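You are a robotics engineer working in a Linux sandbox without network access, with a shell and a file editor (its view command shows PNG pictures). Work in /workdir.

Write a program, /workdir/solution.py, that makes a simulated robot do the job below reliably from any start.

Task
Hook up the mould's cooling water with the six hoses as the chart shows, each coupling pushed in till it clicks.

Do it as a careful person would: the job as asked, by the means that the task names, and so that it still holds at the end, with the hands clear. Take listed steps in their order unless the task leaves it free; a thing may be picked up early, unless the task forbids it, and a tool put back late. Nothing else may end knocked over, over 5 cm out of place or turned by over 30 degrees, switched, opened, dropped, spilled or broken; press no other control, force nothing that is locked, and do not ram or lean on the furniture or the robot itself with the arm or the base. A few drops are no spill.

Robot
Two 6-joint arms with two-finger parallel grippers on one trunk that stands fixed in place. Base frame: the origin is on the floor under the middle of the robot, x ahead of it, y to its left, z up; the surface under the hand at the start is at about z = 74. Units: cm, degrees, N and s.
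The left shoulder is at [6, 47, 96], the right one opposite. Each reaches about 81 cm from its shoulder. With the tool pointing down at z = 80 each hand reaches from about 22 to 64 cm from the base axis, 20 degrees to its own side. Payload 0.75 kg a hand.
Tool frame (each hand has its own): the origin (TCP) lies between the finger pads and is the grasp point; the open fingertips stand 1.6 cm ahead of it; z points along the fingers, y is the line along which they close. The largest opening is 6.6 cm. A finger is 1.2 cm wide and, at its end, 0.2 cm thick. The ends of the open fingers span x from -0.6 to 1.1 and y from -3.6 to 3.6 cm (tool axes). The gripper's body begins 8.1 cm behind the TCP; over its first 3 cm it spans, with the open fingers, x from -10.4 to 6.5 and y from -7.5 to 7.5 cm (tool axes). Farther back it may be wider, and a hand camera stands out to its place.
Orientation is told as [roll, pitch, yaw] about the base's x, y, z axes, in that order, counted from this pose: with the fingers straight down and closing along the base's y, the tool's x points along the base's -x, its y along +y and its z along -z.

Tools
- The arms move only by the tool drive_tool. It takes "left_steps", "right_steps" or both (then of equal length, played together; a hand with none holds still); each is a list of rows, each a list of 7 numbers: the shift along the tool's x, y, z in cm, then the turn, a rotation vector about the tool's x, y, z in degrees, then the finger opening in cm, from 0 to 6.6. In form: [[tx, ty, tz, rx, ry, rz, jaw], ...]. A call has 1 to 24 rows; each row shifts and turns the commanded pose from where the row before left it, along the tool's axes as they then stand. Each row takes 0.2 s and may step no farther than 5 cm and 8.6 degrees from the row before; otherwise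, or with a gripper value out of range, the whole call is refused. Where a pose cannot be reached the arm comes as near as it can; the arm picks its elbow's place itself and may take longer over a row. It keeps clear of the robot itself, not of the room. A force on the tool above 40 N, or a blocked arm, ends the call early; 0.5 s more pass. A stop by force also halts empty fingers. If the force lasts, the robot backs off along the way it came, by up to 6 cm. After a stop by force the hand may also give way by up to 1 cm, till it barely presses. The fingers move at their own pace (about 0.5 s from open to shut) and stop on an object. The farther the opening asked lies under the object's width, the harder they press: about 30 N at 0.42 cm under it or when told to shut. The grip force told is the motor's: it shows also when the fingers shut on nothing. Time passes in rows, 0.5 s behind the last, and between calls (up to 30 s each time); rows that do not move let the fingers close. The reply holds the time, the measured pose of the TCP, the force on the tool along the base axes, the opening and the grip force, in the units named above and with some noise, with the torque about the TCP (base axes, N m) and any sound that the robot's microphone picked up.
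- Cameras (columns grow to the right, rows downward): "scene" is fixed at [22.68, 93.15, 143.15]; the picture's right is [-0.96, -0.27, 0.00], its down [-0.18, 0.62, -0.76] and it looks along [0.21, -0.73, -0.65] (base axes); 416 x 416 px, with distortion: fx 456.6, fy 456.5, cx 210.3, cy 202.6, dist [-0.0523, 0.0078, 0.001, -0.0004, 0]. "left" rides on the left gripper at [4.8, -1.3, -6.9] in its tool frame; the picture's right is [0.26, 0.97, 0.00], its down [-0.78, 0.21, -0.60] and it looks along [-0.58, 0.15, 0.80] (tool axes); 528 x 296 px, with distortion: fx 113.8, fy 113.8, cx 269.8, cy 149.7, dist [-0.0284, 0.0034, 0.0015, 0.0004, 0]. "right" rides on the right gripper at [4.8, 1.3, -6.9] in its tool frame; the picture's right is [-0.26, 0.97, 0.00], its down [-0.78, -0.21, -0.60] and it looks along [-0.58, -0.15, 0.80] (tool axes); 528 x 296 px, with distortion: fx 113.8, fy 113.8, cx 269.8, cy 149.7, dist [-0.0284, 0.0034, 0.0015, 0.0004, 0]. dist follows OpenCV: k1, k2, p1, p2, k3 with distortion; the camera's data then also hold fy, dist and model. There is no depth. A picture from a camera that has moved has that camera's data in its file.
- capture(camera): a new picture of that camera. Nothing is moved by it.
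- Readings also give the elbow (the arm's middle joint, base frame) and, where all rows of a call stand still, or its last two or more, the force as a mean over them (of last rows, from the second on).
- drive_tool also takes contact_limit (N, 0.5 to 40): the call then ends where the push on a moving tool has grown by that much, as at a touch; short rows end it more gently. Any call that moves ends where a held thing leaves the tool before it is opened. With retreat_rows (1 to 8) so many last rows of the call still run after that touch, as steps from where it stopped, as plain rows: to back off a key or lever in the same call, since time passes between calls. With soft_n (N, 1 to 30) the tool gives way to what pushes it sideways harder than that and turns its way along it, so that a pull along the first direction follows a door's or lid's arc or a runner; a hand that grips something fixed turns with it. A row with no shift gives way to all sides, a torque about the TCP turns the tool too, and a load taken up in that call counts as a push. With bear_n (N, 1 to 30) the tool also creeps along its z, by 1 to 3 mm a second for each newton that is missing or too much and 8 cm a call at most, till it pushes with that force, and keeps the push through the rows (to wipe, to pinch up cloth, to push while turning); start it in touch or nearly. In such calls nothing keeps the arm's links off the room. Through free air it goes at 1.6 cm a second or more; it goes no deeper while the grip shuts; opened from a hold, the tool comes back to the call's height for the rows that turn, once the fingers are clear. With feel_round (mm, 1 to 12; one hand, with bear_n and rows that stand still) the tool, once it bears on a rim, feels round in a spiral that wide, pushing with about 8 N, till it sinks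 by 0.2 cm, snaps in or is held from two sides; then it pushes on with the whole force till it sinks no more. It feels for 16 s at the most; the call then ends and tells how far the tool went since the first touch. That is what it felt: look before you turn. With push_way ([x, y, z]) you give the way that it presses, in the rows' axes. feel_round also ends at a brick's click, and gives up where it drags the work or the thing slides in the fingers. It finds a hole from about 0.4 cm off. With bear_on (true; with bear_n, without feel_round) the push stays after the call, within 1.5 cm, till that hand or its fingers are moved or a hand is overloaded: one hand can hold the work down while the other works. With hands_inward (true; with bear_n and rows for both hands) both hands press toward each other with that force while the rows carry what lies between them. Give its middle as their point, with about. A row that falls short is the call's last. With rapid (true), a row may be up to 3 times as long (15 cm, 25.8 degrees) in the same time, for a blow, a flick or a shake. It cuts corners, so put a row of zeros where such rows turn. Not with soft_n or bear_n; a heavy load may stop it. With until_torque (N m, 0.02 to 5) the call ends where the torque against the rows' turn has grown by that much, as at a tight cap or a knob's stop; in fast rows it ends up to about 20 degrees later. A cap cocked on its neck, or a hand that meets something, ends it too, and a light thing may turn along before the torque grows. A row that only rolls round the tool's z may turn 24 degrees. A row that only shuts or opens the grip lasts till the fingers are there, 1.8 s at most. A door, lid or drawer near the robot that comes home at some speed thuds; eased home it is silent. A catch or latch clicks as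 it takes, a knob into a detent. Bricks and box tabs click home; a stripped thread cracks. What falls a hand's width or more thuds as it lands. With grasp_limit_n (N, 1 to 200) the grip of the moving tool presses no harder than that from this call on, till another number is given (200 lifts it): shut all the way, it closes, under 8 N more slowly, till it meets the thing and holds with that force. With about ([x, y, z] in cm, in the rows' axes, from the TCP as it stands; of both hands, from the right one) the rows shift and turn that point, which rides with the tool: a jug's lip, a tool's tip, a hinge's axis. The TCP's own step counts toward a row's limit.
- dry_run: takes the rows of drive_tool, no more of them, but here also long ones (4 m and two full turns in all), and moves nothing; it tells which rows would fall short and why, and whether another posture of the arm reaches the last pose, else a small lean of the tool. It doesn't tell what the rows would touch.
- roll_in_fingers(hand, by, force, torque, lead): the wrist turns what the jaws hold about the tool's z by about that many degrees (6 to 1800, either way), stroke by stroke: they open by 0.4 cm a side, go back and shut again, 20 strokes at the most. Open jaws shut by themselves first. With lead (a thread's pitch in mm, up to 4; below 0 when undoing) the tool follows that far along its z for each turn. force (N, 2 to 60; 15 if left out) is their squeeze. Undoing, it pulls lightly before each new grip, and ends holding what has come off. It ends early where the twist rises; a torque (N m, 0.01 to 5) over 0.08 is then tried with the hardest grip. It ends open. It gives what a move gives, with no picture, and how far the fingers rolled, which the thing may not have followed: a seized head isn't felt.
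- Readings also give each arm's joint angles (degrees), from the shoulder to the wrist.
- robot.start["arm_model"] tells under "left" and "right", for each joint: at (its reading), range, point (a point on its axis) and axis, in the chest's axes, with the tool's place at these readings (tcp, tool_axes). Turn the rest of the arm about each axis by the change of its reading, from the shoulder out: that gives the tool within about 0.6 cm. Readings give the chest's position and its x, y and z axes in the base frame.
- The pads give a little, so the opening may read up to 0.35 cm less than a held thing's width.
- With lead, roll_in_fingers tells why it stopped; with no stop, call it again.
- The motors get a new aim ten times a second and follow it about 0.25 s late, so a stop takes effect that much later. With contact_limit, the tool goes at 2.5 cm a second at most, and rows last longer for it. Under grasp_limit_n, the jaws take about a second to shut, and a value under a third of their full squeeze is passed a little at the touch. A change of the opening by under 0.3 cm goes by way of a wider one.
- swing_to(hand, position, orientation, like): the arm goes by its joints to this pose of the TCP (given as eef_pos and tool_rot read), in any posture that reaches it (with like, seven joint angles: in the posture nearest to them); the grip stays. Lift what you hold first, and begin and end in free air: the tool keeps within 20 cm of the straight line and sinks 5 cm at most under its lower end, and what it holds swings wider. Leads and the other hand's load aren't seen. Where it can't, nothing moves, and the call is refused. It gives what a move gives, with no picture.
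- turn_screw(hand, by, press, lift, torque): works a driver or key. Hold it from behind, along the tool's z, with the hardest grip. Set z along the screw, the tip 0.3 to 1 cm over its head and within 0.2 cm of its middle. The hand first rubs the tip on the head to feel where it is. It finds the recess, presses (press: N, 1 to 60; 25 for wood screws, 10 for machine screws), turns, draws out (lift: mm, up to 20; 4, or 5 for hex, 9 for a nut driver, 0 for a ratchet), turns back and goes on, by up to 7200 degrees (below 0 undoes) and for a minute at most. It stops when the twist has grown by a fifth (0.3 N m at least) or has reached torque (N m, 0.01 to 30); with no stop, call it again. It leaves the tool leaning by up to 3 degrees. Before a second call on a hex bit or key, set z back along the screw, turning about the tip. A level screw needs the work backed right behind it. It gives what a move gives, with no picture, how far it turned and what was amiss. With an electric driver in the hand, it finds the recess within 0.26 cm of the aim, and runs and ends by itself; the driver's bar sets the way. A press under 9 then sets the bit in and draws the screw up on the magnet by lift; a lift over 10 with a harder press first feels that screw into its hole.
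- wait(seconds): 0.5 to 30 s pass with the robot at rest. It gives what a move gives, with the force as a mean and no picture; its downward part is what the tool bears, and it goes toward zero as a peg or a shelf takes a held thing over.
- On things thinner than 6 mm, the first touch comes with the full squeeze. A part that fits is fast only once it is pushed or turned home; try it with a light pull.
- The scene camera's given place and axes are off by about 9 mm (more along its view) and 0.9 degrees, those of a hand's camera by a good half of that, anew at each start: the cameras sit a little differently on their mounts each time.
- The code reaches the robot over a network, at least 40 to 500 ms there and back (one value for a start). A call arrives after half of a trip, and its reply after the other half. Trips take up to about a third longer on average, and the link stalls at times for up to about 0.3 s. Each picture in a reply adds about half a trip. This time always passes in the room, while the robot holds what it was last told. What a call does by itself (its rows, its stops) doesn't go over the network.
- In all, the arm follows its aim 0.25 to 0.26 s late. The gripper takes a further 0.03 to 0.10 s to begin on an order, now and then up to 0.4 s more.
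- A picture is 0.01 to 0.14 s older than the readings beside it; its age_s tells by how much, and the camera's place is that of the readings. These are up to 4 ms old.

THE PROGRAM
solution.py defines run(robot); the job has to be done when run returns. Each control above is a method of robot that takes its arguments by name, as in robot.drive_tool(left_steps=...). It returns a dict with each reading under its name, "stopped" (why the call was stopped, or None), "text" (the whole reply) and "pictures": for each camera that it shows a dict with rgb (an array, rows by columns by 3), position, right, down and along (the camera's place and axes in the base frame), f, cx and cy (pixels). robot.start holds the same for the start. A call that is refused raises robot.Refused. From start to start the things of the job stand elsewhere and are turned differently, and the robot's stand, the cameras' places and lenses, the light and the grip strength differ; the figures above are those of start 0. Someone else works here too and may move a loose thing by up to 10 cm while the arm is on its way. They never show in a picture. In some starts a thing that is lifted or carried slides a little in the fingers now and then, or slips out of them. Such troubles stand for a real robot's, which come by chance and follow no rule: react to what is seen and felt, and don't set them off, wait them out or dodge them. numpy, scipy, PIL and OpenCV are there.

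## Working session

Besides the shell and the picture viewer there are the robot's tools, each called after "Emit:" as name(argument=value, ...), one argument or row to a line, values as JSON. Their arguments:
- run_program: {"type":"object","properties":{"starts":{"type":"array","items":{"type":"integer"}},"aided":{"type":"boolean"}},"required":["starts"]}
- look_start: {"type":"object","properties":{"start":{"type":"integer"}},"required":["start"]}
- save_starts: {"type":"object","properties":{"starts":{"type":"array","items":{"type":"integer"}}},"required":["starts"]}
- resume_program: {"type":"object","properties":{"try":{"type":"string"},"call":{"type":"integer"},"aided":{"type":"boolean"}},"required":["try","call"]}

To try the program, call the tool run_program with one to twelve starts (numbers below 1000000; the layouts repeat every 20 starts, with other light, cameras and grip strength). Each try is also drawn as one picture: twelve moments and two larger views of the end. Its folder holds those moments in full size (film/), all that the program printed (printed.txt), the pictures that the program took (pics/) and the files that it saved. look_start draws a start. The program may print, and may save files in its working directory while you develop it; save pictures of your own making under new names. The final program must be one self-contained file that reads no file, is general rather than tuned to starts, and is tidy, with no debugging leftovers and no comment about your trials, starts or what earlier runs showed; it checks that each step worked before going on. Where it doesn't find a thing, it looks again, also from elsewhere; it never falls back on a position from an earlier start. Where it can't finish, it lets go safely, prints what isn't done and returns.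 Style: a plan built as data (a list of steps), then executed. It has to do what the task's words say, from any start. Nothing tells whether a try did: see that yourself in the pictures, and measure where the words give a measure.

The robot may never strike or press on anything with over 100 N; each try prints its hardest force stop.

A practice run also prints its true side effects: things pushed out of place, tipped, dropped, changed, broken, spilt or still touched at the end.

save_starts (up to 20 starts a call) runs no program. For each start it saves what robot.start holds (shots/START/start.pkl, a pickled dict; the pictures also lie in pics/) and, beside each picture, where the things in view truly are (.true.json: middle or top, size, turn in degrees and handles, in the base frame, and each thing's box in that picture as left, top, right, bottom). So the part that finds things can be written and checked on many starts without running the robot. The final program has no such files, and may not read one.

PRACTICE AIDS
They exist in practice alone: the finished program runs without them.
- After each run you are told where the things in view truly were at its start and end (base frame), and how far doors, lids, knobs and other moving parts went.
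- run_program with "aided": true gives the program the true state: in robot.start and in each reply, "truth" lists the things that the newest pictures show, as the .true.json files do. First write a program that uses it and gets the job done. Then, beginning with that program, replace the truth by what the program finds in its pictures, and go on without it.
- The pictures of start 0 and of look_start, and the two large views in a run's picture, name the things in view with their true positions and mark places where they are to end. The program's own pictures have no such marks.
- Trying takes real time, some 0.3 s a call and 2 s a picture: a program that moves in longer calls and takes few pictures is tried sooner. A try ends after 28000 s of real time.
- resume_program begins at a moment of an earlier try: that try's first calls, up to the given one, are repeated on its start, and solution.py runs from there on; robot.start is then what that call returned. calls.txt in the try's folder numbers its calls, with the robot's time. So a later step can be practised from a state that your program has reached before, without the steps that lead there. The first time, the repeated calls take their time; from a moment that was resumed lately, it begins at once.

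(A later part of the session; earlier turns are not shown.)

```bash
cd /workdir; cp solution.py final_035.py.txt; sed -n 410,850p solution.py
```

```text
    where the mate lies: 1 to the left, -1 to the right. port is the one it sits in."""
    colour: str
    centre: np.ndarray
    axis: np.ndarray
    found: float = 1.0
    mate: object = None
    side: int = 0
    port: object = None

    def ends(self):
        return [self, self.mate] if self.mate else [self]

    def at(self, along):
        """Points on its axis."""
        return self.centre + np.multiply.outer(along, self.axis)

    def seen_from(self, p, R):
        """The same coupling in the axes of a tool with this pose."""
        return Coupling(self.colour, (self.centre - p) @ R, self.axis @ R, self.found)


# Spots on and beside a coupling (along it, aside, toward the eye) and how much each counts.
BRASS_SPOTS = np.array([(1.2, 0, 0.9, 0.1), (1.2, 0.5, 0.7, 0.08), (1.2, -0.5, 0.7, 0.08),
                        (2.5, 0, 0.35, 0.1), (2.7, 1.1, 0, -0.05), (2.7, -1.1, 0, -0.05),
                        (4.2, 0, 0, -0.05), (0.1, 0, 0.85, -0.1)])
COLOUR_SPOTS = np.array(
    [(s, y, z, 0.055) for s in (-1.4, -0.5, 0.3) for y, z in ((-0.5, 0.7), (0, 0.85), (0.5, 0.7))]
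    + [(-3.6, 0, 0.45, 0.08), (-4.3, 0, 0.45, 0.065), (-2.3, 0, 0.58, -0.13),
       (-2.6, 0, 0.58, -0.13)]
    + [(s, y * sign, 0, -0.035) for s, y in ((-0.3, 1.3), (-1.3, 1.3), (-3, 1), (-4, 0.95))
       for sign in (-1, 1)])


def likeness(view, colour, centres, axes):
    """How much the picture looks like a coupling at each of these poses, up to 1."""
    side = unit(np.cross(view.p - centres, axes))
    frames = np.stack([axes, side, np.cross(axes, side)], 1)
    score = 0
    for name, spots in (('brass', BRASS_SPOTS), (colour, COLOUR_SPOTS)):
        image = view.share[name] * view.free
        score = score + view.sample(image, centres[:, None] + spots[:, :3] @ frames) @ spots[:, 3]
    return score


def part_hit(eye, points):
    """The part of a coupling that the ray from the eye through each point meets first, or -1."""
    start, end, radius = np.array([part[:3] for part in PARTS]).T
    start[0] -= 3
    ray = points - eye + 1e-9
    a, b = (ray[:, 1:] ** 2).sum(1)[:, None], (ray[:, 1:] @ eye[1:])[:, None]
    root = np.sqrt(np.maximum(b * b - a * (eye[1:] @ eye[1:] - radius ** 2), 0))
    ends = np.stack([(start - eye[0]) / ray[:, :1], (end - eye[0]) / ray[:, :1]])
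    enter = np.maximum((-b - root) / a, ends.min(0))
    hit = enter < np.minimum((-b + root) / a, ends.max(0))
    return np.where(hit.any(1), np.where(hit, enter, np.inf).argmin(1), -1)


def coupling_outline(colour, eye):
    """The borders of a coupling's coloured and brass parts as they show from the eye."""
    toward = np.arctan2(eye[2], eye[1])
    rows = []
    for start, end, radius, _ in PARTS:
        rim = np.arccos(min(radius / norm(eye[1:]), 1))
        rows += [(s, radius, toward + a, 1) for s in np.arange(start + 0.15, end - 0.1, 0.25)
                 for a in (-rim, rim)]
        rows += [(s, radius, toward + a, 0) for s in (start, end)
                 for a in np.linspace(0, 2 * np.pi, int(radius * 40), endpoint=False)]
    s, radius, angle, straight = np.array(rows).T
    points = np.c_[s, radius * np.cos(angle), radius * np.sin(angle)]
    tangents = np.c_[straight, (straight - 1) * np.sin(angle), (1 - straight) * np.cos(angle)]
    normals = unit(np.cross(tangents, points - eye))
    tints = np.array([TINT.get(colour if part[3] == 'colour' else part[3], (0, 0, 0))
                      for part in PARTS] + [(0, 0, 0)])
    change = [tints[part_hit(eye, points - gap * normals)]
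              - tints[part_hit(eye, points + gap * normals)] for gap in (0.004, 0.15)]
    keep = change[0].any(1) & (change[0] == change[1]).all(1)
    return points[keep], normals[keep], change[0][keep]


def fit_coupling(views, coupling, spread=(1, 1, 1, 0.1, 15, 15), R=None):
    R = frame_along(coupling.axis) if R is None else R
    p, R, found = fit_outline(views, lambda eye: coupling_outline(coupling.colour, eye),
                              coupling.centre, R, spread)
    return Coupling(coupling.colour, p, R[:, 0], found)


def fit_loose(view, coupling):
    """Fit a loose coupling to a view; it cannot lie lower than on the bench."""
    new = fit_coupling([view], coupling)
    if new.centre[2] < LYING_Z - 0.6:
        new.centre, ahead = view.on_level(new.at([0, 1]) - view.p, LYING_Z - 0.1)
        new.axis = unit(ahead - new.centre)
    return new


def find_couplings(view, colours, around, within):
    """The couplings of these colours near a place, found from their brass collars."""
    rows, columns = np.nonzero(view.share['brass'] * view.free > 0.3)
    seeds = view.on_level(view.ray(np.c_[columns, rows]), LYING_Z + 0.8)
    seeds = np.unique(np.round(seeds[norm(seeds[:, :2] - around[:2]) < within] / 0.4), axis=0) * 0.4
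    if not len(seeds):
        return []
    rays = unit(seeds[::len(seeds) // 450 + 1] - view.p)

    def poses(rays, height, yaw, rise):
        axes = heading(yaw, rise)
        facing = unit(np.cross(axes, np.cross(axes, rays)))
        return view.on_level(rays, LYING_Z + 0.8 + height) - 1.2 * axes - 0.9 * facing, axes

    coarse = grid(range(len(rays)), (0, 4.5), np.radians(np.arange(0, 360, 12)))
    seed = coarse[:, 0].astype(int)
    centres, axes = poses(rays[seed], coarse[:, 1], coarse[:, 2], 0)
    fine = grid((0, 1.5, 3.3, 5.5, 8), np.radians(np.arange(-18, 19, 6)),
                np.radians((-35, -15, 0, 15, 35, 55)))
    guesses = []
    for colour in colours:
        score = likeness(view, colour, centres, axes)
        while score.max() > 0.38:
            best = score.argmax()
            ray = rays[seed[best]]
            score[norm(rays[seed] - ray) * norm(centres[best] - view.p) < 1.2] = 0
            tries = poses(ray, fine[:, 0], coarse[best, 2] + fine[:, 1], fine[:, 2])
            fit = likeness(view, colour, *tries) - 0.008 * fine[:, 0] - 0.08 * abs(fine[:, 2])
            guesses.append((fit.max(), colour, tries[0][fit.argmax()], tries[1][fit.argmax()]))
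    couplings = []
    for score, colour, centre, axis in sorted(guesses, key=lambda guess: -guess[0]):
        new = fit_loose(view, Coupling(colour, centre, axis))
        score = max(score, likeness(view, colour, new.centre[None], new.axis[None])[0])
        if new.found + score > 0.95 and not any(in_line(view, new, old) for old in couplings):
            couplings.append(new)
    return couplings


def in_line(view, one, other, within=1.1):
    """Whether the collars of two couplings show at the same place in the view."""
    first, second = (c.centre + 1.2 * c.axis - view.p for c in (one, other))
    return norm(np.cross(first, unit(second))) < within


def follow_hose(view, start, ends):
    """Follow the hose from a coupling. For each of the ends: how badly the picture agrees with
    a hose that leads there, and by how much that hose turns to the left on its way."""
    def tail(coupling):
        near, far = view.on_level(coupling.centre - np.outer([3.6, 4.6], coupling.axis) - view.p,
                                  LYING_Z)
        return near, np.arctan2(*(far - near)[1::-1])

    image = np.where(view.free > 0, np.minimum(1.3 * view.share[start.colour], 1), 0.7)
    image = image.astype(np.float32)
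    stride, length = 0.8, HOSE_LENGTH[start.colour] - 1.2
    bends = np.array([-0.45, -0.3, -0.2, -0.11, -0.04, 0, 0.04, 0.11, 0.2, 0.3, 0.45])
    place, first_yaw = tail(start)
    places, yaws, costs = place[None], np.array([first_yaw]), np.zeros(1)
    goals = [tail(end) for end in ends]
    best = [(np.inf, 0.0)] * len(ends)
    for gone in np.arange(stride, 1.3 * length, stride):
        yaws = (yaws[:, None] + bends).ravel()
        places = np.repeat(places, len(bends), axis=0) + stride * heading(yaws)
        costs = (costs[:, None] + 4 * bends ** 2).ravel() + 1 - view.sample(image, places)
        for i, (goal, yaw) in enumerate(goals):
            total = (costs + 3 * norm(places - goal) ** 2 + 8 * (1 + np.cos(yaws - yaw))
                     + ((gone / length - 1) / 0.12) ** 2)
            best[i] = min(best[i], (total.min(), yaws[total.argmin()] - first_yaw))
        order = costs.argsort()
        cells = np.round(np.c_[places[:, :2] / 0.25, yaws / 0.08]) @ [1e6, 1e3, 1]
        keep = order[np.sort(np.unique(cells[order], return_index=True)[1])[:700]]
        places, yaws, costs = places[keep], yaws[keep], costs[keep]
    return best


def pair_up(doubt, ends, limit):
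    """The pairing of the ends with the least doubt in all: that doubt, and each end's mate."""
    if not ends:
        return 0, {}
    total, mates = pair_up(doubt, ends[1:], limit)
    best = total + limit / 2, mates
    for other in ends[1:]:
        if doubt[ends[0], other] < limit:
            total, mates = pair_up(doubt, tuple(end for end in ends[1:] if end != other), limit)
            if total + doubt[ends[0], other] < best[0]:
                best = total + doubt[ends[0], other], {**mates, ends[0]: other, other: ends[0]}
    return best


def find_mates(view, ends, limit):
    """Tell couplings of one colour which of them share a hose, and how that lies."""
    links = np.array([follow_hose(view, end, ends) for end in ends])
    doubt = np.minimum(links[..., 0], links[..., 0].T)
    for one, other in pair_up(doubt, tuple(range(len(ends))), limit)[1].items():
        end, mate = ends[one], ends[other]
        curl = cheapest([links[other, one], links[one, other] * [1, -1]])[1]
        _, left, up = (mate.centre - end.centre) @ frame_along(unit(end.axis + mate.axis))
        flat = 2.2 < abs(curl) < 3.6 and left * np.sign(curl) > max(4.8, 2 * abs(up))
        end.mate, end.side = mate, int(np.sign(curl)) if flat else 0


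def find_held(view, tool_p, tool_R, colour):
    """The coupling between the fingers, in the tool's axes."""
    tries = grid(np.arange(-3.3, 1.7, 0.15), np.arange(0.3, 1.9, 0.15),
                 np.radians(np.arange(-40, 55, 5)))
    axes = np.c_[-np.cos(tries[:, 2]), 0 * tries[:, 2], np.sin(tries[:, 2])]
    centres = np.outer(tries[:, 1], UP) + [0.3, 0, 0] - tries[:, :1] * axes
    centres, axes = tool_p + centres @ tool_R.T, axes @ tool_R.T
    view = copy.copy(view)
    view.free = np.ones_like(view.free)
    score = likeness(view, colour, centres, axes)
    fits = []
    for _ in range(4):
        best = score.argmax()
        R = np.c_[axes[best], tool_R[:, 1], np.cross(axes[best], tool_R[:, 1])]
        fits.append(fit_coupling([view], Coupling(colour, centres[best], axes[best]),
                                 (0.6, 0.1, 0.6, 0.1, 15, 2), R))
        score[(abs(tries - tries[best]) < (0.35, 0.35, 0.2)).all(1)] = -1
    return max(fits, key=lambda fit: fit.found).seen_from(tool_p, tool_R)


def spot_costs(view, coupling):
    """What speaks against each spot for the fingers: hoses that lie beside it or cross over it."""
    def covered(colours, *spread):
        points = grid(SPOTS, (-1, 1), *spread)
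        local = np.c_[points[:, 0] + points[:, 2], points[:, 1] * points[:, 3], points[:, 4]]
        things = np.max([view.share[colour] for colour in colours], axis=0) * view.free
        seen = view.sample(things, coupling.centre + local @ frame_along(coupling.axis).T)
        return (seen > 0.88).reshape(len(SPOTS), 2, -1).mean(2)

    beside = covered(HOSE_LENGTH, (-0.5, 0, 0.5), (1.35, 1.7), (0.3, 0.8))
    over = covered({'blue', 'red'} - {coupling.colour}, np.arange(-2, 5) * 0.4, (0.2, 0.8), [0.8])
    return dict(zip(SPOTS, 16 * beside.min(1) + 3 * beside.sum(1) + 6 * over.sum(1)))


# ---------------------------------------------------------------- arms

JOINTS = [0, 1, 3, 4, 5, 6]
OPEN = 6.6
# How far each joint gives, in radians for a N cm.
GIVE = np.radians(1 / np.array([3.5, 4.0, 6.5, 1.2, 3.0, 0.4])) / 100
LEAST_MOVE = np.radians([0.04, 0.05, 0.06, 0.12, 0.12, 0.4])
USUAL_LAGS = np.radians([(-0.15, 0.2), (-1.4, 0.7), (-0.4, 0.5), (-0.2, 0.2), (-0.3, 0.25),
                         (-0.15, 0.2)])


class Arm:
    """One arm. Its joints stop short of their aim, by friction and weight; this lag is learnt
    for each joint and direction and added to the aim."""

    def __init__(self, robot, side):
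        self.robot, self.side = robot, side
        model = robot.start['arm_model'][side]
        chest = np.array(robot.start['chest position'])
        self.home_q = np.radians(model['at'])[JOINTS]
        self.limits = np.radians(model['range'])[JOINTS]
        self.pivots = np.array(model['point'])[JOINTS] + chest
        self.axes = unit(np.array(model['axis'])[JOINTS])
        self.home_p = np.array(model['tcp']) + chest
        self.home_R = Rotation.from_matrix(np.array(model['tool_axes']).T).as_matrix()
        self.shoulder = self.pivots[1]
        self.sign = np.sign(self.shoulder[1])
        self.lags = USUAL_LAGS.copy()
        self.lag_doubt = np.tile([[0.2, 0.1], [0.1, 0.2]], (6, 1, 1))
        self.offset, self.mount_error = np.zeros(6), np.zeros(3)
        self.jaw, self.clicked, self.popped = OPEN, False, False
        self._read(robot.start)
        self.aim = self.q

    def _read(self, reply):
        self.read_p = np.array(reply[self.side + '_eef_pos'])
        self.read_R = euler('xyz', reply[self.side + '_tool_rot']) @ FINGERS_DOWN
        self.q = self._solve(self.read_p, self.read_R,
                             np.radians(reply[self.side + '_joint angles'])[JOINTS])
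        self.force = np.array(reply[self.side + '_wrist_force'])
        self.width = reply[self.side + '_grip_width']
        self._listen(reply)

    def _listen(self, reply):
        self.clicked |= any(word in str(reply.get('heard')) for word in ('snap', 'click'))
        self.popped |= 'pop' in str(reply.get('heard'))

    def _forward(self, q):
        """The tool's pose at these joint angles, and its Jacobian."""
        R, t, axes, pivots = np.eye(3), np.zeros(3), [], []
        for axis, pivot, angle in zip(self.axes, self.pivots, q - self.home_q):
            axes.append(R @ axis)
            pivots.append(R @ pivot + t)
            R = R @ turn(axis * angle)
            t = pivots[-1] - R @ pivot
        p = R @ self.home_p + t
        return p, R @ self.home_R, np.c_[np.cross(axes, p - np.array(pivots)), axes].T

    def _solve(self, p, R, q):
        weight = np.array([1, 1, 1, 20, 20, 20])
        for _ in range(40):
            now_p, now_R, jacobian = self._forward(q)
            error = np.r_[p - now_p, turn_of(R @ now_R.T)] * weight
            if norm(error) < 1e-3:
                break
            jacobian = jacobian * weight[:, None]
            step = np.linalg.solve(jacobian.T @ jacobian + 0.05 * np.eye(6), jacobian.T @ error)
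            q = q + step * min(1, 0.3 / (abs(step[:5]).max() + 1e-9))
            q = np.r_[np.clip(q[:5], *self.limits[:5].T), (q[5] + np.pi) % (2 * np.pi) - np.pi]
        return q

    def joints_for(self, p, R, near=None):
        """What the joints read when the tool truly has this pose."""
        return self._solve(p, R, (self.q if near is None else near) + self.offset) - self.offset

    def pose(self, q=None):
        """Where the tool truly is, now or at these readings of the joints."""
        return self._forward((self.q if q is None else q) + self.offset)[:2]

    def stretch(self, p, R):
        """The distance from the shoulder to the wrist at this pose; the arm is 60 cm long."""
        return norm(p - 20 * R[:, 2] - self.shoulder)

    def within_reach(self, p, R, most=57):
        """The place, drawn toward the arm's own side as far as its length demands."""
        while self.stretch(p, R) > most:
            p = p + 0.5 * unit((self.shoulder - p) * [0.5, 1, 0])
        return p

    def strain(self, p, R):
        """A cost for the joints being near the ends of their ranges at this pose, and for the
        wrist being straight, where it flips over."""
        q = self.joints_for(p, R, self.home_q)
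        room = np.degrees(np.minimum(q - self.limits[:, 0], self.limits[:, 1] - q))
        return (0.4 * np.maximum([10, 14, 32, 10, 10, 14] - room, 0).sum()
                + 0.3 * max(9 - np.degrees(q[4]) * np.cos(q[3]), 0))

    def peep(self, R):
        """The step aside that lets the camera see between the fingers what was right ahead."""
        return -0.8 * (1.3 * self.sign + self.mount_error[1]) * R[:, 1]

    def drive(self, aims, rest=0):
        """Lead the motors' aim through these joint angles. False if the call was stopped."""
        rows = []
        p, R, _ = self._forward(self.aim)
        for aim in aims:
            next_p, next_R, _ = self._forward(aim)
            shift, spin = next_p - p, turn_of(R.T @ next_R)
            count = int(max(norm(shift) / 4.9, np.degrees(norm(spin)) / 8.5)) + 1
            for _ in range(count):
                rows.append(np.r_[shift @ R / count, np.degrees(spin) / count, self.jaw].tolist())
                R = R @ turn(spin / count)
            p, self.aim = next_p, aim
        rows += [[0, 0, 0, 0, 0, 0, self.jaw]] * rest
        for first in range(0, len(rows), 24):
            reply = self.robot.drive_tool(**{self.side + '_steps': rows[first:first + 24]})
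            self._read(reply)
            if reply['stopped'] or 'commanded pose is now' in reply['text']:
                self.aim, self.lag_doubt = self.q, self.lag_doubt + 0.2
                return False
        return True

    def _line(self, q, p, R, stride):
        """The joint angles on a straight way to a pose, the hand turning as its wrist allows."""
        start_p, start_R = self.pose(q)
        end = self.joints_for(p, R, q)
        middle_R = self.pose((q + end) / 2)[1] if abs(end - q)[5] > 2 else start_R
        first, second = turn_of(start_R.T @ middle_R), turn_of(middle_R.T @ R)
        angle = norm(first) + norm(second)
        count = int(max(norm(p - start_p) / stride, np.degrees(angle) / 7)) + 1
        for share in np.arange(1, count + 1) / count:
            past = share * angle - norm(first)
            q = self.joints_for(start_p + share * (p - start_p),
                                middle_R @ turn(past * unit(first if past < 0 else second)), q)
            yield q

    def move(self, *poses, touch=False):
        """Go through these poses in straight lines and ease into the last one; slowly, and without
        learning from it, where the hand may touch something."""
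        path = [self.q]
        for p, R in poses:
            path += self._line(path[-1], p, R, 0.6 if touch else 3.6)
        aims, way, lag = [], np.zeros(6), self.aim - self.q
        for before, q in zip(path, path[1:]):
            way = np.where(abs(q - before) > LEAST_MOVE, np.sign(q - before), way)
            lag = np.where(way == 0, lag, np.where(way > 0, self.lags[:, 1], self.lags[:, 0]))
            if not aims and norm(lag - self.aim + self.q) > 0.02:
                aims.append(before + 0.8 * lag + 0.2 * (self.aim - self.q))
            aims.append(q + lag)
        stride = norm(self.pose(path[-1])[0] - self.pose(path[-2])[0])
        to_go = np.array([0.6, 0.3, 0.1, 0]) / max(stride, 1) ** 0.6
        aims[-1:] = aims[-1] - np.outer(to_go, path[-1] - path[-2])
        done = self.drive(aims)
        if done and not touch:
            self._learn(way, min(norm(path[-1] - path[0]), 0.5))
        return done

    def check_aim(self):
        """In free air the aim lies near the joints; if it does not, the robot has reset it."""
        if abs(self.aim - self.q - USUAL_LAGS.mean(1)).max() > np.radians(2.6):
            self.lags, self.aim = USUAL_LAGS.copy(), self.q + USUAL_LAGS.mean(1)

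    def _learn(self, way, travel):
        """Update the lags (a Kalman filter); a joint's two lags drift together with its load."""
        self.lag_doubt += (0.6 * travel) ** 2 * (1 + 0.2 * np.eye(2)) + 0.003
        for joint in np.flatnonzero(way):
            side, doubt = int(way[joint] > 0), self.lag_doubt[joint]
            gain = doubt[side] / (doubt[side, side] + 0.015)
            miss = self.aim[joint] - self.q[joint] - self.lags[joint, side]
            self.lags[joint] += gain * np.clip(miss, -0.015, 0.015)
            doubt -= np.outer(gain, doubt[side])

    def press(self, p, R, force):
        """Aim as far beyond the pose as it takes the soft joints to push there with this force."""
        q = self.joints_for(p, R)
        way = np.clip((q - self.q) / (3 * LEAST_MOVE), -1, 1)
        lag = self.lags.mean(1) + way * (self.lags[:, 1] - self.lags[:, 0]) / 2
        return self.drive([q + lag + GIVE * (force @ self._forward(q)[2][:3])])

    def grip(self, jaw):
        """Stop pressing on anything, then move the fingers."""
        self.jaw = jaw
        return self.drive([self.q + self.lags.mean(1)], rest=2)

    def look(self):
        reply = self.robot.capture(camera=self.side)
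        self._listen(reply)
        picture = reply['pictures'][self.side]
        return self.correct(View(picture, self.read_p, self.read_R, self.q, self.width))

    def correct(self, view):
        """Give a view its true place and mark what the fingers hide."""
        p, R = self.pose(view.joints)
        view.place(p - R @ self.mount_error, R)
        view.free[:] = 1
        for sign in (-1, 1):
            view.hide(p + finger_corners(view.width, sign) @ R.T)
        return view


# ---------------------------------------------------------------- planning

# The gripper's body and cameras, as points in the tool's axes.
BODY = np.vstack([grid((-3, 3), (-7.5, -4, 0, 4, 7.5), [-8.1]),
                  grid((-10.4, -7), (-2.5, 2.5), [-8.1]),
                  grid([6.5], (-3, 0, 3), [-8.1]), grid([4.8], (-3, 0, 3), [-6.4])])
# A plugged coupling and its hose: places along it, and the room to be left round each of them.
# Farther back the hose gives way.
STUB = np.arange(-15.1, 1.7, 0.7)
STUB_ROOM = np.interp(STUB, (-7.5, -4.5, -2.5, -1.8), (-0.7, 0.2, 0.6, 0.9))
GRASP_JAW = 2.5
```

Emit:
run_program(
  starts=[300,301,302,303,304,305,306,307,308,309],
)

```text
start 300: the program ran to its end; ended at 1202 s after 639 calls; force stops 0; side effects: none; picture: runs/035_start300/film.png
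truly, at the start (base frame, cm): black hose middle [46.5, 57.3, 74.6]; hose coupling middle [56.1, 57.3, 74.9], turned -112.0 degrees; hose coupling middle [53.4, 50.6, 74.9], turned -112.0 degrees; red hose middle [34.3, 38.8, 74.6]; hose coupling middle [44.6, 39.0, 74.9], turned -109.0 degrees; hose coupling middle [42.2, 32.2, 74.9], turned -109.0 degrees; blue hose middle [33.0, 19.2, 74.6]; hose coupling middle [45.4, 17.9, 74.9], turned -113.0 degrees; hose coupling middle [42.7, 11.3, 74.9], turned -113.0 degrees; blue hose middle [26.4, 3.1, 74.6]; hose coupling middle [38.8, 4.0, 74.9], turned -103.0 degrees; hose coupling middle [37.3, -3.0, 74.9], turned -102.0 degrees; red hose middle [29.7, -9.9, 74.6]; hose coupling middle [39.8, -8.4, 74.9], turned -102.0 degrees; hose coupling middle [38.4, -15.4, 74.9], turned -102.0 degrees; black hose middle [33.9, -29.4, 74.6]
truly, at the end (base frame, cm): black hose middle [47.1, 37.4, 77.7]; hose coupling middle [56.5, 40.2, 78.2], turned -98.0 degrees; hose coupling middle [55.3, 32.1, 78.2], turned -99.0 degrees; red hose middle [43.2, 21.1, 77.5]; hose coupling middle [54.0, 23.4, 78.2], turned -98.0 degrees; hose coupling middle [51.4, 16.3, 78.2], turned -90.0 degrees; blue hose middle [41.6, 21.2, 77.0]; hose coupling middle [54.5, 27.4, 78.2], turned -96.0 degrees; hose coupling middle [51.4, 12.2, 78.2], turned -92.0 degrees; blue hose middle [40.7, 0.9, 76.7]; hose coupling middle [51.4, 7.8, 78.2], turned -89.0 degrees; hose coupling middle [52.7, -7.9, 78.1], turned -115.0 degrees; red hose middle [43.9, 0.4, 76.9]; hose coupling middle [51.3, 3.8, 78.2], turned -92.0 degrees; hose coupling middle [54.7, -4.3, 78.1], turned -112.0 degrees; black hose middle [41.0, -11.6, 77.5]
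All six hoses are connected.

start 301: the program ran to its end; ended at 688 s after 455 calls; force stops 0; side effects: none; picture: runs/035_start301/film.png
truly, at the start (base frame, cm): black hose middle [44.6, 43.2, 74.6]; hose coupling middle [50.5, 50.7, 74.9], turned -60.0 degrees; hose coupling middle [54.1, 44.5, 74.9], turned -60.0 degrees; red hose middle [31.5, 18.7, 74.6]; hose coupling middle [40.1, 24.4, 74.9], turned -77.0 degrees; hose coupling middle [41.7, 17.4, 74.9], turned -77.0 degrees; blue hose middle [33.2, 2.7, 74.6]; hose coupling middle [42.6, 11.0, 74.9], turned -65.0 degrees; hose coupling middle [45.6, 4.5, 74.9], turned -65.0 degrees; blue hose middle [31.6, -2.0, 75.3]; hose coupling middle [42.8, -0.1, 75.0], turned 112.0 degrees; hose coupling middle [43.2, -2.9, 75.1], turned 72.0 degrees; red hose middle [38.7, -18.2, 74.6]; hose coupling middle [49.1, -18.7, 74.9], turned -113.0 degrees; hose coupling middle [46.0, -25.7, 74.9], turned -115.0 degrees; black hose middle [35.8, -37.7, 74.6]
truly, at the end (base frame, cm): black hose middle [40.5, 28.4, 77.7]; hose coupling middle [49.4, 32.3, 78.2], turned -92.0 degrees; hose coupling middle [49.3, 24.2, 78.2], turned -92.0 degrees; red hose middle [40.7, 10.3, 77.6]; hose coupling middle [49.1, 15.3, 78.2], turned -90.0 degrees; hose coupling middle [51.4, 6.4, 78.2], turned -91.0 degrees; blue hose middle [38.9, 10.2, 77.1]; hose coupling middle [49.1, 19.4, 78.2], turned -89.0 degrees; hose coupling middle [51.4, 2.2, 78.2], turned -93.0 degrees; blue hose middle [41.3, -12.3, 77.6]; hose coupling middle [53.7, -19.2, 78.2], turned 102.0 degrees; hose coupling middle [51.4, -2.2, 78.1], turned 93.0 degrees; red hose middle [42.5, -12.1, 77.6]; hose coupling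 middle [51.4, -6.4, 78.2], turned -88.0 degrees; hose coupling middle [52.6, -15.2, 78.2], turned -77.0 degrees; black hose middle [47.6, -30.1, 77.6]
All six hoses are connected.

start 302: the program ran to its end; ended at 792 s after 491 calls; force stops 0; side effects: none; picture: runs/035_start302/film.png
truly, at the start (base frame, cm): black hose middle [35.3, 23.3, 74.6]; hose coupling middle [44.8, 24.1, 74.9], turned -108.0 degrees; hose coupling middle [42.6, 17.2, 74.9], turned -108.0 degrees; red hose middle [34.9, 3.0, 74.6]; hose coupling middle [41.7, 10.6, 74.9], turned -62.0 degrees; hose coupling middle [45.1, 4.3, 74.9], turned -62.0 degrees; blue hose middle [31.9, -10.8, 74.6]; hose coupling middle [43.3, -5.7, 74.9], turned -83.0 degrees; hose coupling middle [44.2, -12.9, 74.9], turned -83.0 degrees; blue hose middle [42.2, -16.1, 76.4]; hose coupling middle [53.7, -19.9, 74.9], turned -125.0 degrees; hose coupling middle [49.6, -25.7, 74.9], turned -125.0 degrees; red hose middle [30.3, -27.7, 74.6]; hose coupling middle [38.6, -21.7, 74.9], turned -75.0 degrees; hose coupling middle [40.5, -28.7, 74.9], turned -75.0 degrees; black hose middle [41.4, -39.0, 74.6]
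truly, at the end (base frame, cm): black hose middle [48.0, 8.3, 77.9]; hose coupling middle [55.0, 15.1, 78.2], turned -71.0 degrees; hose coupling middle [57.6, 7.3, 78.3], turned -71.0 degrees; red hose middle [49.0, -4.7, 77.3]; hose coupling middle [60.3, -0.9, 78.1], turned -75.0 degrees; hose coupling middle [56.4, -8.7, 78.2], turned -89.0 degrees; blue hose middle [46.4, -5.1, 76.6]; hose coupling middle [59.1, 3.0, 78.1], turned -73.0 degrees; hose coupling middle [56.4, -12.8, 78.1], turned -91.0 degrees; blue hose middle [45.8, -24.9, 78.9]; hose coupling middle [56.4, -17.2, 78.2], turned -89.0 degrees; hose coupling middle [58.0, -33.3, 78.2], turned -104.0 degrees; red hose middle [48.1, -25.3, 77.5]; hose coupling middle [56.4, -21.2, 78.2], turned -92.0 degrees; hose coupling middle [59.0, -29.4, 78.2], turned -101.0 degrees; black hose middle [47.4, -39.9, 77.7]
All six hoses are connected.

start 303: the program ran to its end; ended at 660 s after 420 calls; force stops 0; side effects: none; picture: runs/035_start303/film.png
truly, at the start (base frame, cm): black hose middle [42.5, 46.8, 74.6]; hose coupling middle [51.6, 49.6, 74.9], turned -96.0 degrees; hose coupling middle [51.0, 42.4, 74.9], turned -95.0 degrees; red hose middle [30.2, 17.5, 74.6]; hose coupling middle [39.4, 22.2, 74.9], turned -84.0 degrees; hose coupling middle [40.2, 15.0, 74.9], turned -84.0 degrees; blue hose middle [26.6, 8.5, 74.6]; hose coupling middle [38.9, 10.5, 74.9], turned -98.0 degrees; hose coupling middle [38.0, 3.4, 74.9], turned -98.0 degrees; blue hose middle [27.8, -3.0, 74.6]; hose coupling middle [40.3, -3.0, 74.9], turned -107.0 degrees; hose coupling middle [38.2, -9.9, 74.9], turned -107.0 degrees; red hose middle [36.9, -15.2, 74.6]; hose coupling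 middle [46.9, -12.6, 74.9], turned -96.0 degrees; hose coupling middle [46.1, -19.8, 74.9], turned -96.0 degrees; black hose middle [37.6, -35.0, 74.6]
truly, at the end (base frame, cm): black hose middle [40.8, 25.8, 77.7]; hose coupling middle [48.7, 31.5, 78.2], turned -79.0 degrees; hose coupling middle [50.2, 23.5, 78.2], turned -80.0 degrees; red hose middle [42.0, 10.0, 77.5]; hose coupling middle [51.9, 14.9, 78.2], turned -80.0 degrees; hose coupling middle [51.4, 6.3, 78.2], turned -89.0 degrees; blue hose middle [39.8, 9.8, 77.1]; hose coupling middle [51.1, 18.9, 78.2], turned -78.0 degrees; hose coupling middle [51.4, 2.2, 78.2], turned -92.0 degrees; blue hose middle [39.6, -10.5, 77.2]; hose coupling middle [51.4, -2.2, 78.2], turned -87.0 degrees; hose coupling middle [50.5, -19.5, 78.2], turned -93.0 degrees; red hose middle [41.4, -10.5, 77.6]; hose coupling middle [51.4, -6.3, 78.2], turned -90.0 degrees; hose coupling middle [50.6, -15.4, 78.2], turned -91.0 degrees; black hose middle [41.6, -28.1, 77.7]
All six hoses are connected.

start 304: the program ran to its end; ended at 658 s after 419 calls; force stops 0; side effects: none; picture: runs/035_start304/film.png
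truly, at the start (base frame, cm): black hose middle [35.5, 23.4, 74.6]; hose coupling middle [42.7, 29.7, 74.9], turned -71.0 degrees; hose coupling middle [45.1, 23.0, 74.9], turned -70.0 degrees; red hose middle [41.6, 13.1, 74.6]; hose coupling middle [51.5, 15.8, 74.9], turned -96.0 degrees; hose coupling middle [50.8, 8.6, 74.9], turned -95.0 degrees; blue hose middle [31.9, 5.3, 74.6]; hose coupling middle [44.2, 3.0, 74.9], turned -117.0 degrees; hose coupling middle [40.9, -3.4, 74.9], turned -117.0 degrees; blue hose middle [34.0, -18.3, 74.6]; hose coupling middle [44.8, -12.0, 74.9], turned -77.0 degrees; hose coupling middle [46.4, -19.0, 74.9], turned -76.0 degrees; red hose middle [35.5, -32.2, 74.6]; hose coupling middle [43.9, -26.3, 74.9], turned -76.0 degrees; hose coupling middle [45.7, -33.3, 74.9], turned -76.0 degrees; black hose middle [34.9, -47.2, 74.6]
truly, at the end (base frame, cm): black hose middle [46.6, 16.8, 77.7]; hose coupling middle [55.7, 20.3, 78.2], turned -93.0 degrees; hose coupling middle [55.2, 12.2, 78.2], turned -94.0 degrees; red hose middle [43.6, 1.0, 77.4]; hose coupling middle [54.7, 3.4, 78.1], turned -94.0 degrees; hose coupling middle [51.4, -3.7, 78.2], turned -91.0 degrees; blue hose middle [41.7, 1.0, 77.0]; hose coupling middle [54.9, 7.5, 78.2], turned -92.0 degrees; hose coupling middle [51.4, -7.8, 78.2], turned -92.0 degrees; blue hose middle [38.9, -18.5, 77.0]; hose coupling middle [51.4, -12.2, 78.2], turned -89.0 degrees; hose coupling middle [49.7, -26.1, 78.2], turned -92.0 degrees; red hose middle [40.9, -18.7, 77.6]; hose coupling middle [51.4, -16.3, 78.2], turned -90.0 degrees; hose coupling middle [49.7, -22.0, 78.2], turned -90.0 degrees; black hose middle [40.8, -34.9, 77.7]
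All six hoses are connected.

start 305: the program ran to its end; ended at 706 s after 440 calls; force stops 0; side effects: none; picture: runs/035_start305/film.png
truly, at the start (base frame, cm): black hose middle [29.3, 29.6, 74.6]; hose coupling middle [37.5, 34.6, 74.9], turned -81.0 degrees; hose coupling middle [38.6, 27.5, 74.9], turned -81.0 degrees; red hose middle [28.3, 17.1, 74.6]; hose coupling middle [38.2, 20.2, 74.9], turned -93.0 degrees; hose coupling middle [37.8, 13.0, 74.9], turned -93.0 degrees; blue hose middle [27.0, -3.8, 74.9]; hose coupling middle [33.3, 6.7, 74.9], turned -47.0 degrees; hose coupling middle [36.8, 3.3, 74.9], turned -38.0 degrees; blue hose middle [31.1, -5.4, 75.3]; hose coupling middle [38.1, -15.2, 75.0], turned -160.0 degrees; hose coupling middle [35.6, -16.3, 74.9], turned -141.0 degrees; red hose middle [23.9, -32.5, 74.6]; hose coupling middle [30.7, -24.7, 74.9], turned -61.0 degrees; hose coupling middle [34.1, -31.0, 74.9], turned -61.0 degrees; black hose middle [35.0, -38.8, 74.6]
truly, at the end (base frame, cm): black hose middle [39.7, 24.5, 77.8]; hose coupling middle [49.0, 27.6, 78.2], turned -96.0 degrees; hose coupling middle [48.0, 19.5, 78.2], turned -98.0 degrees; red hose middle [37.1, 6.6, 77.5]; hose coupling middle [46.9, 10.6, 78.2], turned -95.0 degrees; hose coupling middle [46.4, 1.4, 78.2], turned -92.0 degrees; blue hose middle [35.6, 6.6, 77.0]; hose coupling middle [47.4, 14.8, 78.2], turned -94.0 degrees; hose coupling middle [46.4, -2.8, 78.2], turned -92.0 degrees; blue hose middle [36.2, -15.9, 77.0]; hose coupling middle [46.4, -7.2, 78.2], turned -88.0 degrees; hose coupling middle [49.0, -22.4, 78.2], turned -86.0 degrees; red hose middle [38.0, -15.8, 77.5]; hose coupling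 middle [46.4, -11.3, 78.2], turned -90.0 degrees; hose coupling middle [48.6, -18.3, 78.2], turned -84.0 degrees; black hose middle [41.2, -32.0, 77.7]
All six hoses are connected.

start 306: the program ran to its end; ended at 747 s after 447 calls; force stops 1, the hardest at 40 N; side effects: none; picture: runs/035_start306/film.png
truly, at the start (base frame, cm): black hose middle [35.9, 41.2, 74.6]; hose coupling middle [45.4, 42.6, 74.9], turned -104.0 degrees; hose coupling middle [43.7, 35.6, 74.9], turned -104.0 degrees; red hose middle [33.4, 21.2, 74.6]; hose coupling middle [42.6, 25.7, 74.9], turned -85.0 degrees; hose coupling middle [43.3, 18.5, 74.9], turned -85.0 degrees; blue hose middle [26.3, 12.0, 74.6]; hose coupling middle [38.8, 11.6, 74.9], turned -109.0 degrees; hose coupling middle [36.4, 4.8, 74.9], turned -109.0 degrees; blue hose middle [30.5, -7.5, 74.6]; hose coupling middle [41.2, -1.0, 74.9], turned -76.0 degrees; hose coupling middle [43.0, -8.0, 74.9], turned -75.0 degrees; red hose middle [28.7, -20.0, 74.6]; hose coupling middle [38.9, -18.3, 74.9], turned -101.0 degrees; hose coupling middle [37.5, -25.4, 74.9], turned -101.0 degrees; black hose middle [26.0, -33.8, 74.6]
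truly, at the end (base frame, cm): black hose middle [43.5, 26.9, 77.7]; hose coupling middle [51.9, 31.8, 78.2], turned -86.0 degrees; hose coupling middle [52.6, 23.6, 78.2], turned -86.0 degrees; red hose middle [42.8, 10.8, 77.6]; hose coupling middle [53.3, 14.8, 78.2], turned -86.0 degrees; hose coupling middle [51.4, 6.3, 78.2], turned -90.0 degrees; blue hose middle [40.7, 10.7, 77.0]; hose coupling middle [52.9, 18.9, 78.2], turned -84.0 degrees; hose coupling middle [51.4, 2.2, 78.2], turned -92.0 degrees; blue hose middle [39.6, -9.1, 77.0]; hose coupling middle [51.4, -2.1, 78.2], turned -89.0 degrees; hose coupling middle [50.6, -18.5, 78.1], turned -107.0 degrees; red hose middle [42.0, -9.4, 77.4]; hose coupling middle [51.4, -6.2, 78.2], turned -91.0 degrees; hose coupling middle [51.7, -14.6, 78.1], turned -103.0 degrees; black hose middle [39.8, -24.6, 77.6]
All six hoses are connected.

start 307: the program ran to its end; ended at 627 s after 410 calls; force stops 0; side effects: none; picture: runs/035_start307/film.png
truly, at the start (base frame, cm): black hose middle [52.1, 35.0, 74.6]; hose coupling middle [59.5, 41.1, 74.9], turned -73.0 degrees; hose coupling middle [61.7, 34.2, 74.9], turned -72.0 degrees; red hose middle [37.1, 14.5, 74.6]; hose coupling middle [47.3, 16.0, 74.9], turned -102.0 degrees; hose coupling middle [45.8, 9.0, 74.9], turned -102.0 degrees; blue hose middle [32.1, -0.4, 74.6]; hose coupling middle [44.6, -0.2, 74.9], turned -106.0 degrees; hose coupling middle [42.6, -7.1, 74.9], turned -106.0 degrees; blue hose middle [34.4, -18.7, 74.6]; hose coupling middle [46.4, -15.3, 74.9], turned -91.0 degrees; hose coupling middle [46.3, -22.5, 74.9], turned -91.0 degrees; red hose middle [27.8, -30.1, 74.6]; hose coupling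 middle [36.2, -24.2, 74.9], turned -76.0 degrees; hose coupling middle [38.0, -31.2, 74.9], turned -76.0 degrees; black hose middle [34.7, -44.1, 74.6]
truly, at the end (base frame, cm): black hose middle [44.3, 17.0, 77.7]; hose coupling middle [53.6, 20.3, 78.2], turned -95.0 degrees; hose coupling middle [52.7, 12.2, 78.2], turned -96.0 degrees; red hose middle [44.8, -1.2, 77.5]; hose coupling middle [52.0, 3.4, 78.2], turned -94.0 degrees; hose coupling middle [56.4, -3.7, 78.2], turned -90.0 degrees; blue hose middle [43.0, -1.0, 77.0]; hose coupling middle [52.3, 7.5, 78.2], turned -92.0 degrees; hose coupling middle [56.4, -7.8, 78.2], turned -91.0 degrees; blue hose middle [42.9, -18.0, 76.9]; hose coupling middle [56.4, -12.1, 78.2], turned -89.0 degrees; hose coupling middle [52.2, -26.7, 78.2], turned -94.0 degrees; red hose middle [45.0, -18.1, 77.4]; hose coupling middle [56.4, -16.3, 78.2], turned -90.0 degrees; hose coupling middle [52.4, -22.6, 78.2], turned -92.0 degrees; black hose middle [43.1, -35.1, 77.7]
All six hoses are connected.

start 308: the program ran to its end; ended at 697 s after 423 calls; force stops 0; side effects: none; picture: runs/035_start308/film.png
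truly, at the start (base frame, cm): black hose middle [46.5, 33.5, 74.6]; hose coupling middle [53.6, 39.8, 74.9], turned -71.0 degrees; hose coupling middle [56.0, 33.0, 74.9], turned -71.0 degrees; red hose middle [35.4, 21.4, 74.6]; hose coupling middle [45.4, 18.9, 74.9], turned -124.0 degrees; hose coupling middle [41.3, 12.9, 74.9], turned -124.0 degrees; blue hose middle [29.3, 5.2, 74.6]; hose coupling middle [41.7, 6.8, 74.9], turned -99.0 degrees; hose coupling middle [40.5, -0.3, 74.9], turned -99.0 degrees; blue hose middle [34.7, -9.4, 74.6]; hose coupling middle [46.7, -6.0, 74.9], turned -91.0 degrees; hose coupling middle [46.6, -13.2, 74.9], turned -91.0 degrees; red hose middle [35.7, -21.5, 74.6]; hose coupling middle [46.0, -20.9, 74.9], turned -107.0 degrees; hose coupling middle [43.9, -27.8, 74.9], turned -107.0 degrees; black hose middle [45.8, -50.8, 74.6]
truly, at the end (base frame, cm): black hose middle [46.0, 22.0, 77.7]; hose coupling middle [54.7, 26.3, 78.2], turned -89.0 degrees; hose coupling middle [54.9, 18.1, 78.2], turned -90.0 degrees; red hose middle [46.1, 4.6, 77.6]; hose coupling middle [55.0, 9.2, 78.1], turned -89.0 degrees; hose coupling middle [56.4, 1.3, 78.2], turned -89.0 degrees; blue hose middle [44.2, 4.8, 77.0]; hose coupling middle [54.9, 13.4, 78.2], turned -86.0 degrees; hose coupling middle [56.4, -2.8, 78.2], turned -92.0 degrees; blue hose middle [43.5, -13.2, 76.9]; hose coupling middle [56.4, -7.2, 78.1], turned -88.0 degrees; hose coupling middle [53.6, -21.4, 78.1], turned -94.0 degrees; red hose middle [45.5, -13.4, 77.5]; hose coupling middle [56.4, -11.3, 78.2], turned -91.0 degrees; hose coupling middle [53.8, -17.3, 78.2], turned -91.0 degrees; black hose middle [44.5, -29.9, 77.7]
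All six hoses are connected.

start 309: the program ran to its end; ended at 759 s after 398 calls; force stops 0; side effects: none; picture: runs/035_start309/film.png
truly, at the start (base frame, cm): black hose middle [36.8, 38.9, 74.6]; hose coupling middle [46.1, 41.2, 74.9], turned -98.0 degrees; hose coupling middle [45.1, 34.0, 74.9], turned -98.0 degrees; red hose middle [38.4, 26.6, 74.6]; hose coupling middle [48.6, 27.8, 74.9], turned -104.0 degrees; hose coupling middle [46.9, 20.8, 74.9], turned -104.0 degrees; blue hose middle [37.3, 15.6, 74.6]; hose coupling middle [49.6, 13.6, 74.9], turned -116.0 degrees; hose coupling middle [46.4, 7.1, 74.9], turned -116.0 degrees; blue hose middle [34.3, -6.0, 74.6]; hose coupling middle [45.9, -1.2, 74.9], turned -84.0 degrees; hose coupling middle [46.6, -8.4, 74.9], turned -84.0 degrees; red hose middle [34.0, -18.5, 74.6]; hose coupling middle [43.7, -14.8, 74.9], turned -90.0 degrees; hose coupling middle [43.7, -22.0, 74.9], turned -90.0 degrees; black hose middle [31.4, -32.7, 74.6]
truly, at the end (base frame, cm): black hose middle [46.1, 29.0, 77.7]; hose coupling middle [54.5, 34.0, 78.2], turned -83.0 degrees; hose coupling middle [55.3, 25.9, 78.2], turned -84.0 degrees; red hose middle [46.7, 13.8, 77.6]; hose coupling middle [56.3, 17.2, 78.2], turned -85.0 degrees; hose coupling middle [56.4, 11.2, 78.2], turned -88.0 degrees; blue hose middle [44.5, 13.5, 77.1]; hose coupling middle [55.8, 21.3, 78.2], turned -83.0 degrees; hose coupling middle [56.4, 7.1, 78.2], turned -91.0 degrees; blue hose middle [43.5, -5.4, 76.9]; hose coupling middle [56.4, 2.8, 78.1], turned -88.0 degrees; hose coupling middle [53.0, -14.4, 78.2], turned -86.0 degrees; red hose middle [45.1, -5.2, 77.6]; hose coupling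 middle [56.4, -1.3, 78.2], turned -89.0 degrees; hose coupling middle [52.5, -10.3, 78.2], turned -85.0 degrees; black hose middle [45.5, -24.3, 77.7]
All six hoses are connected.
```

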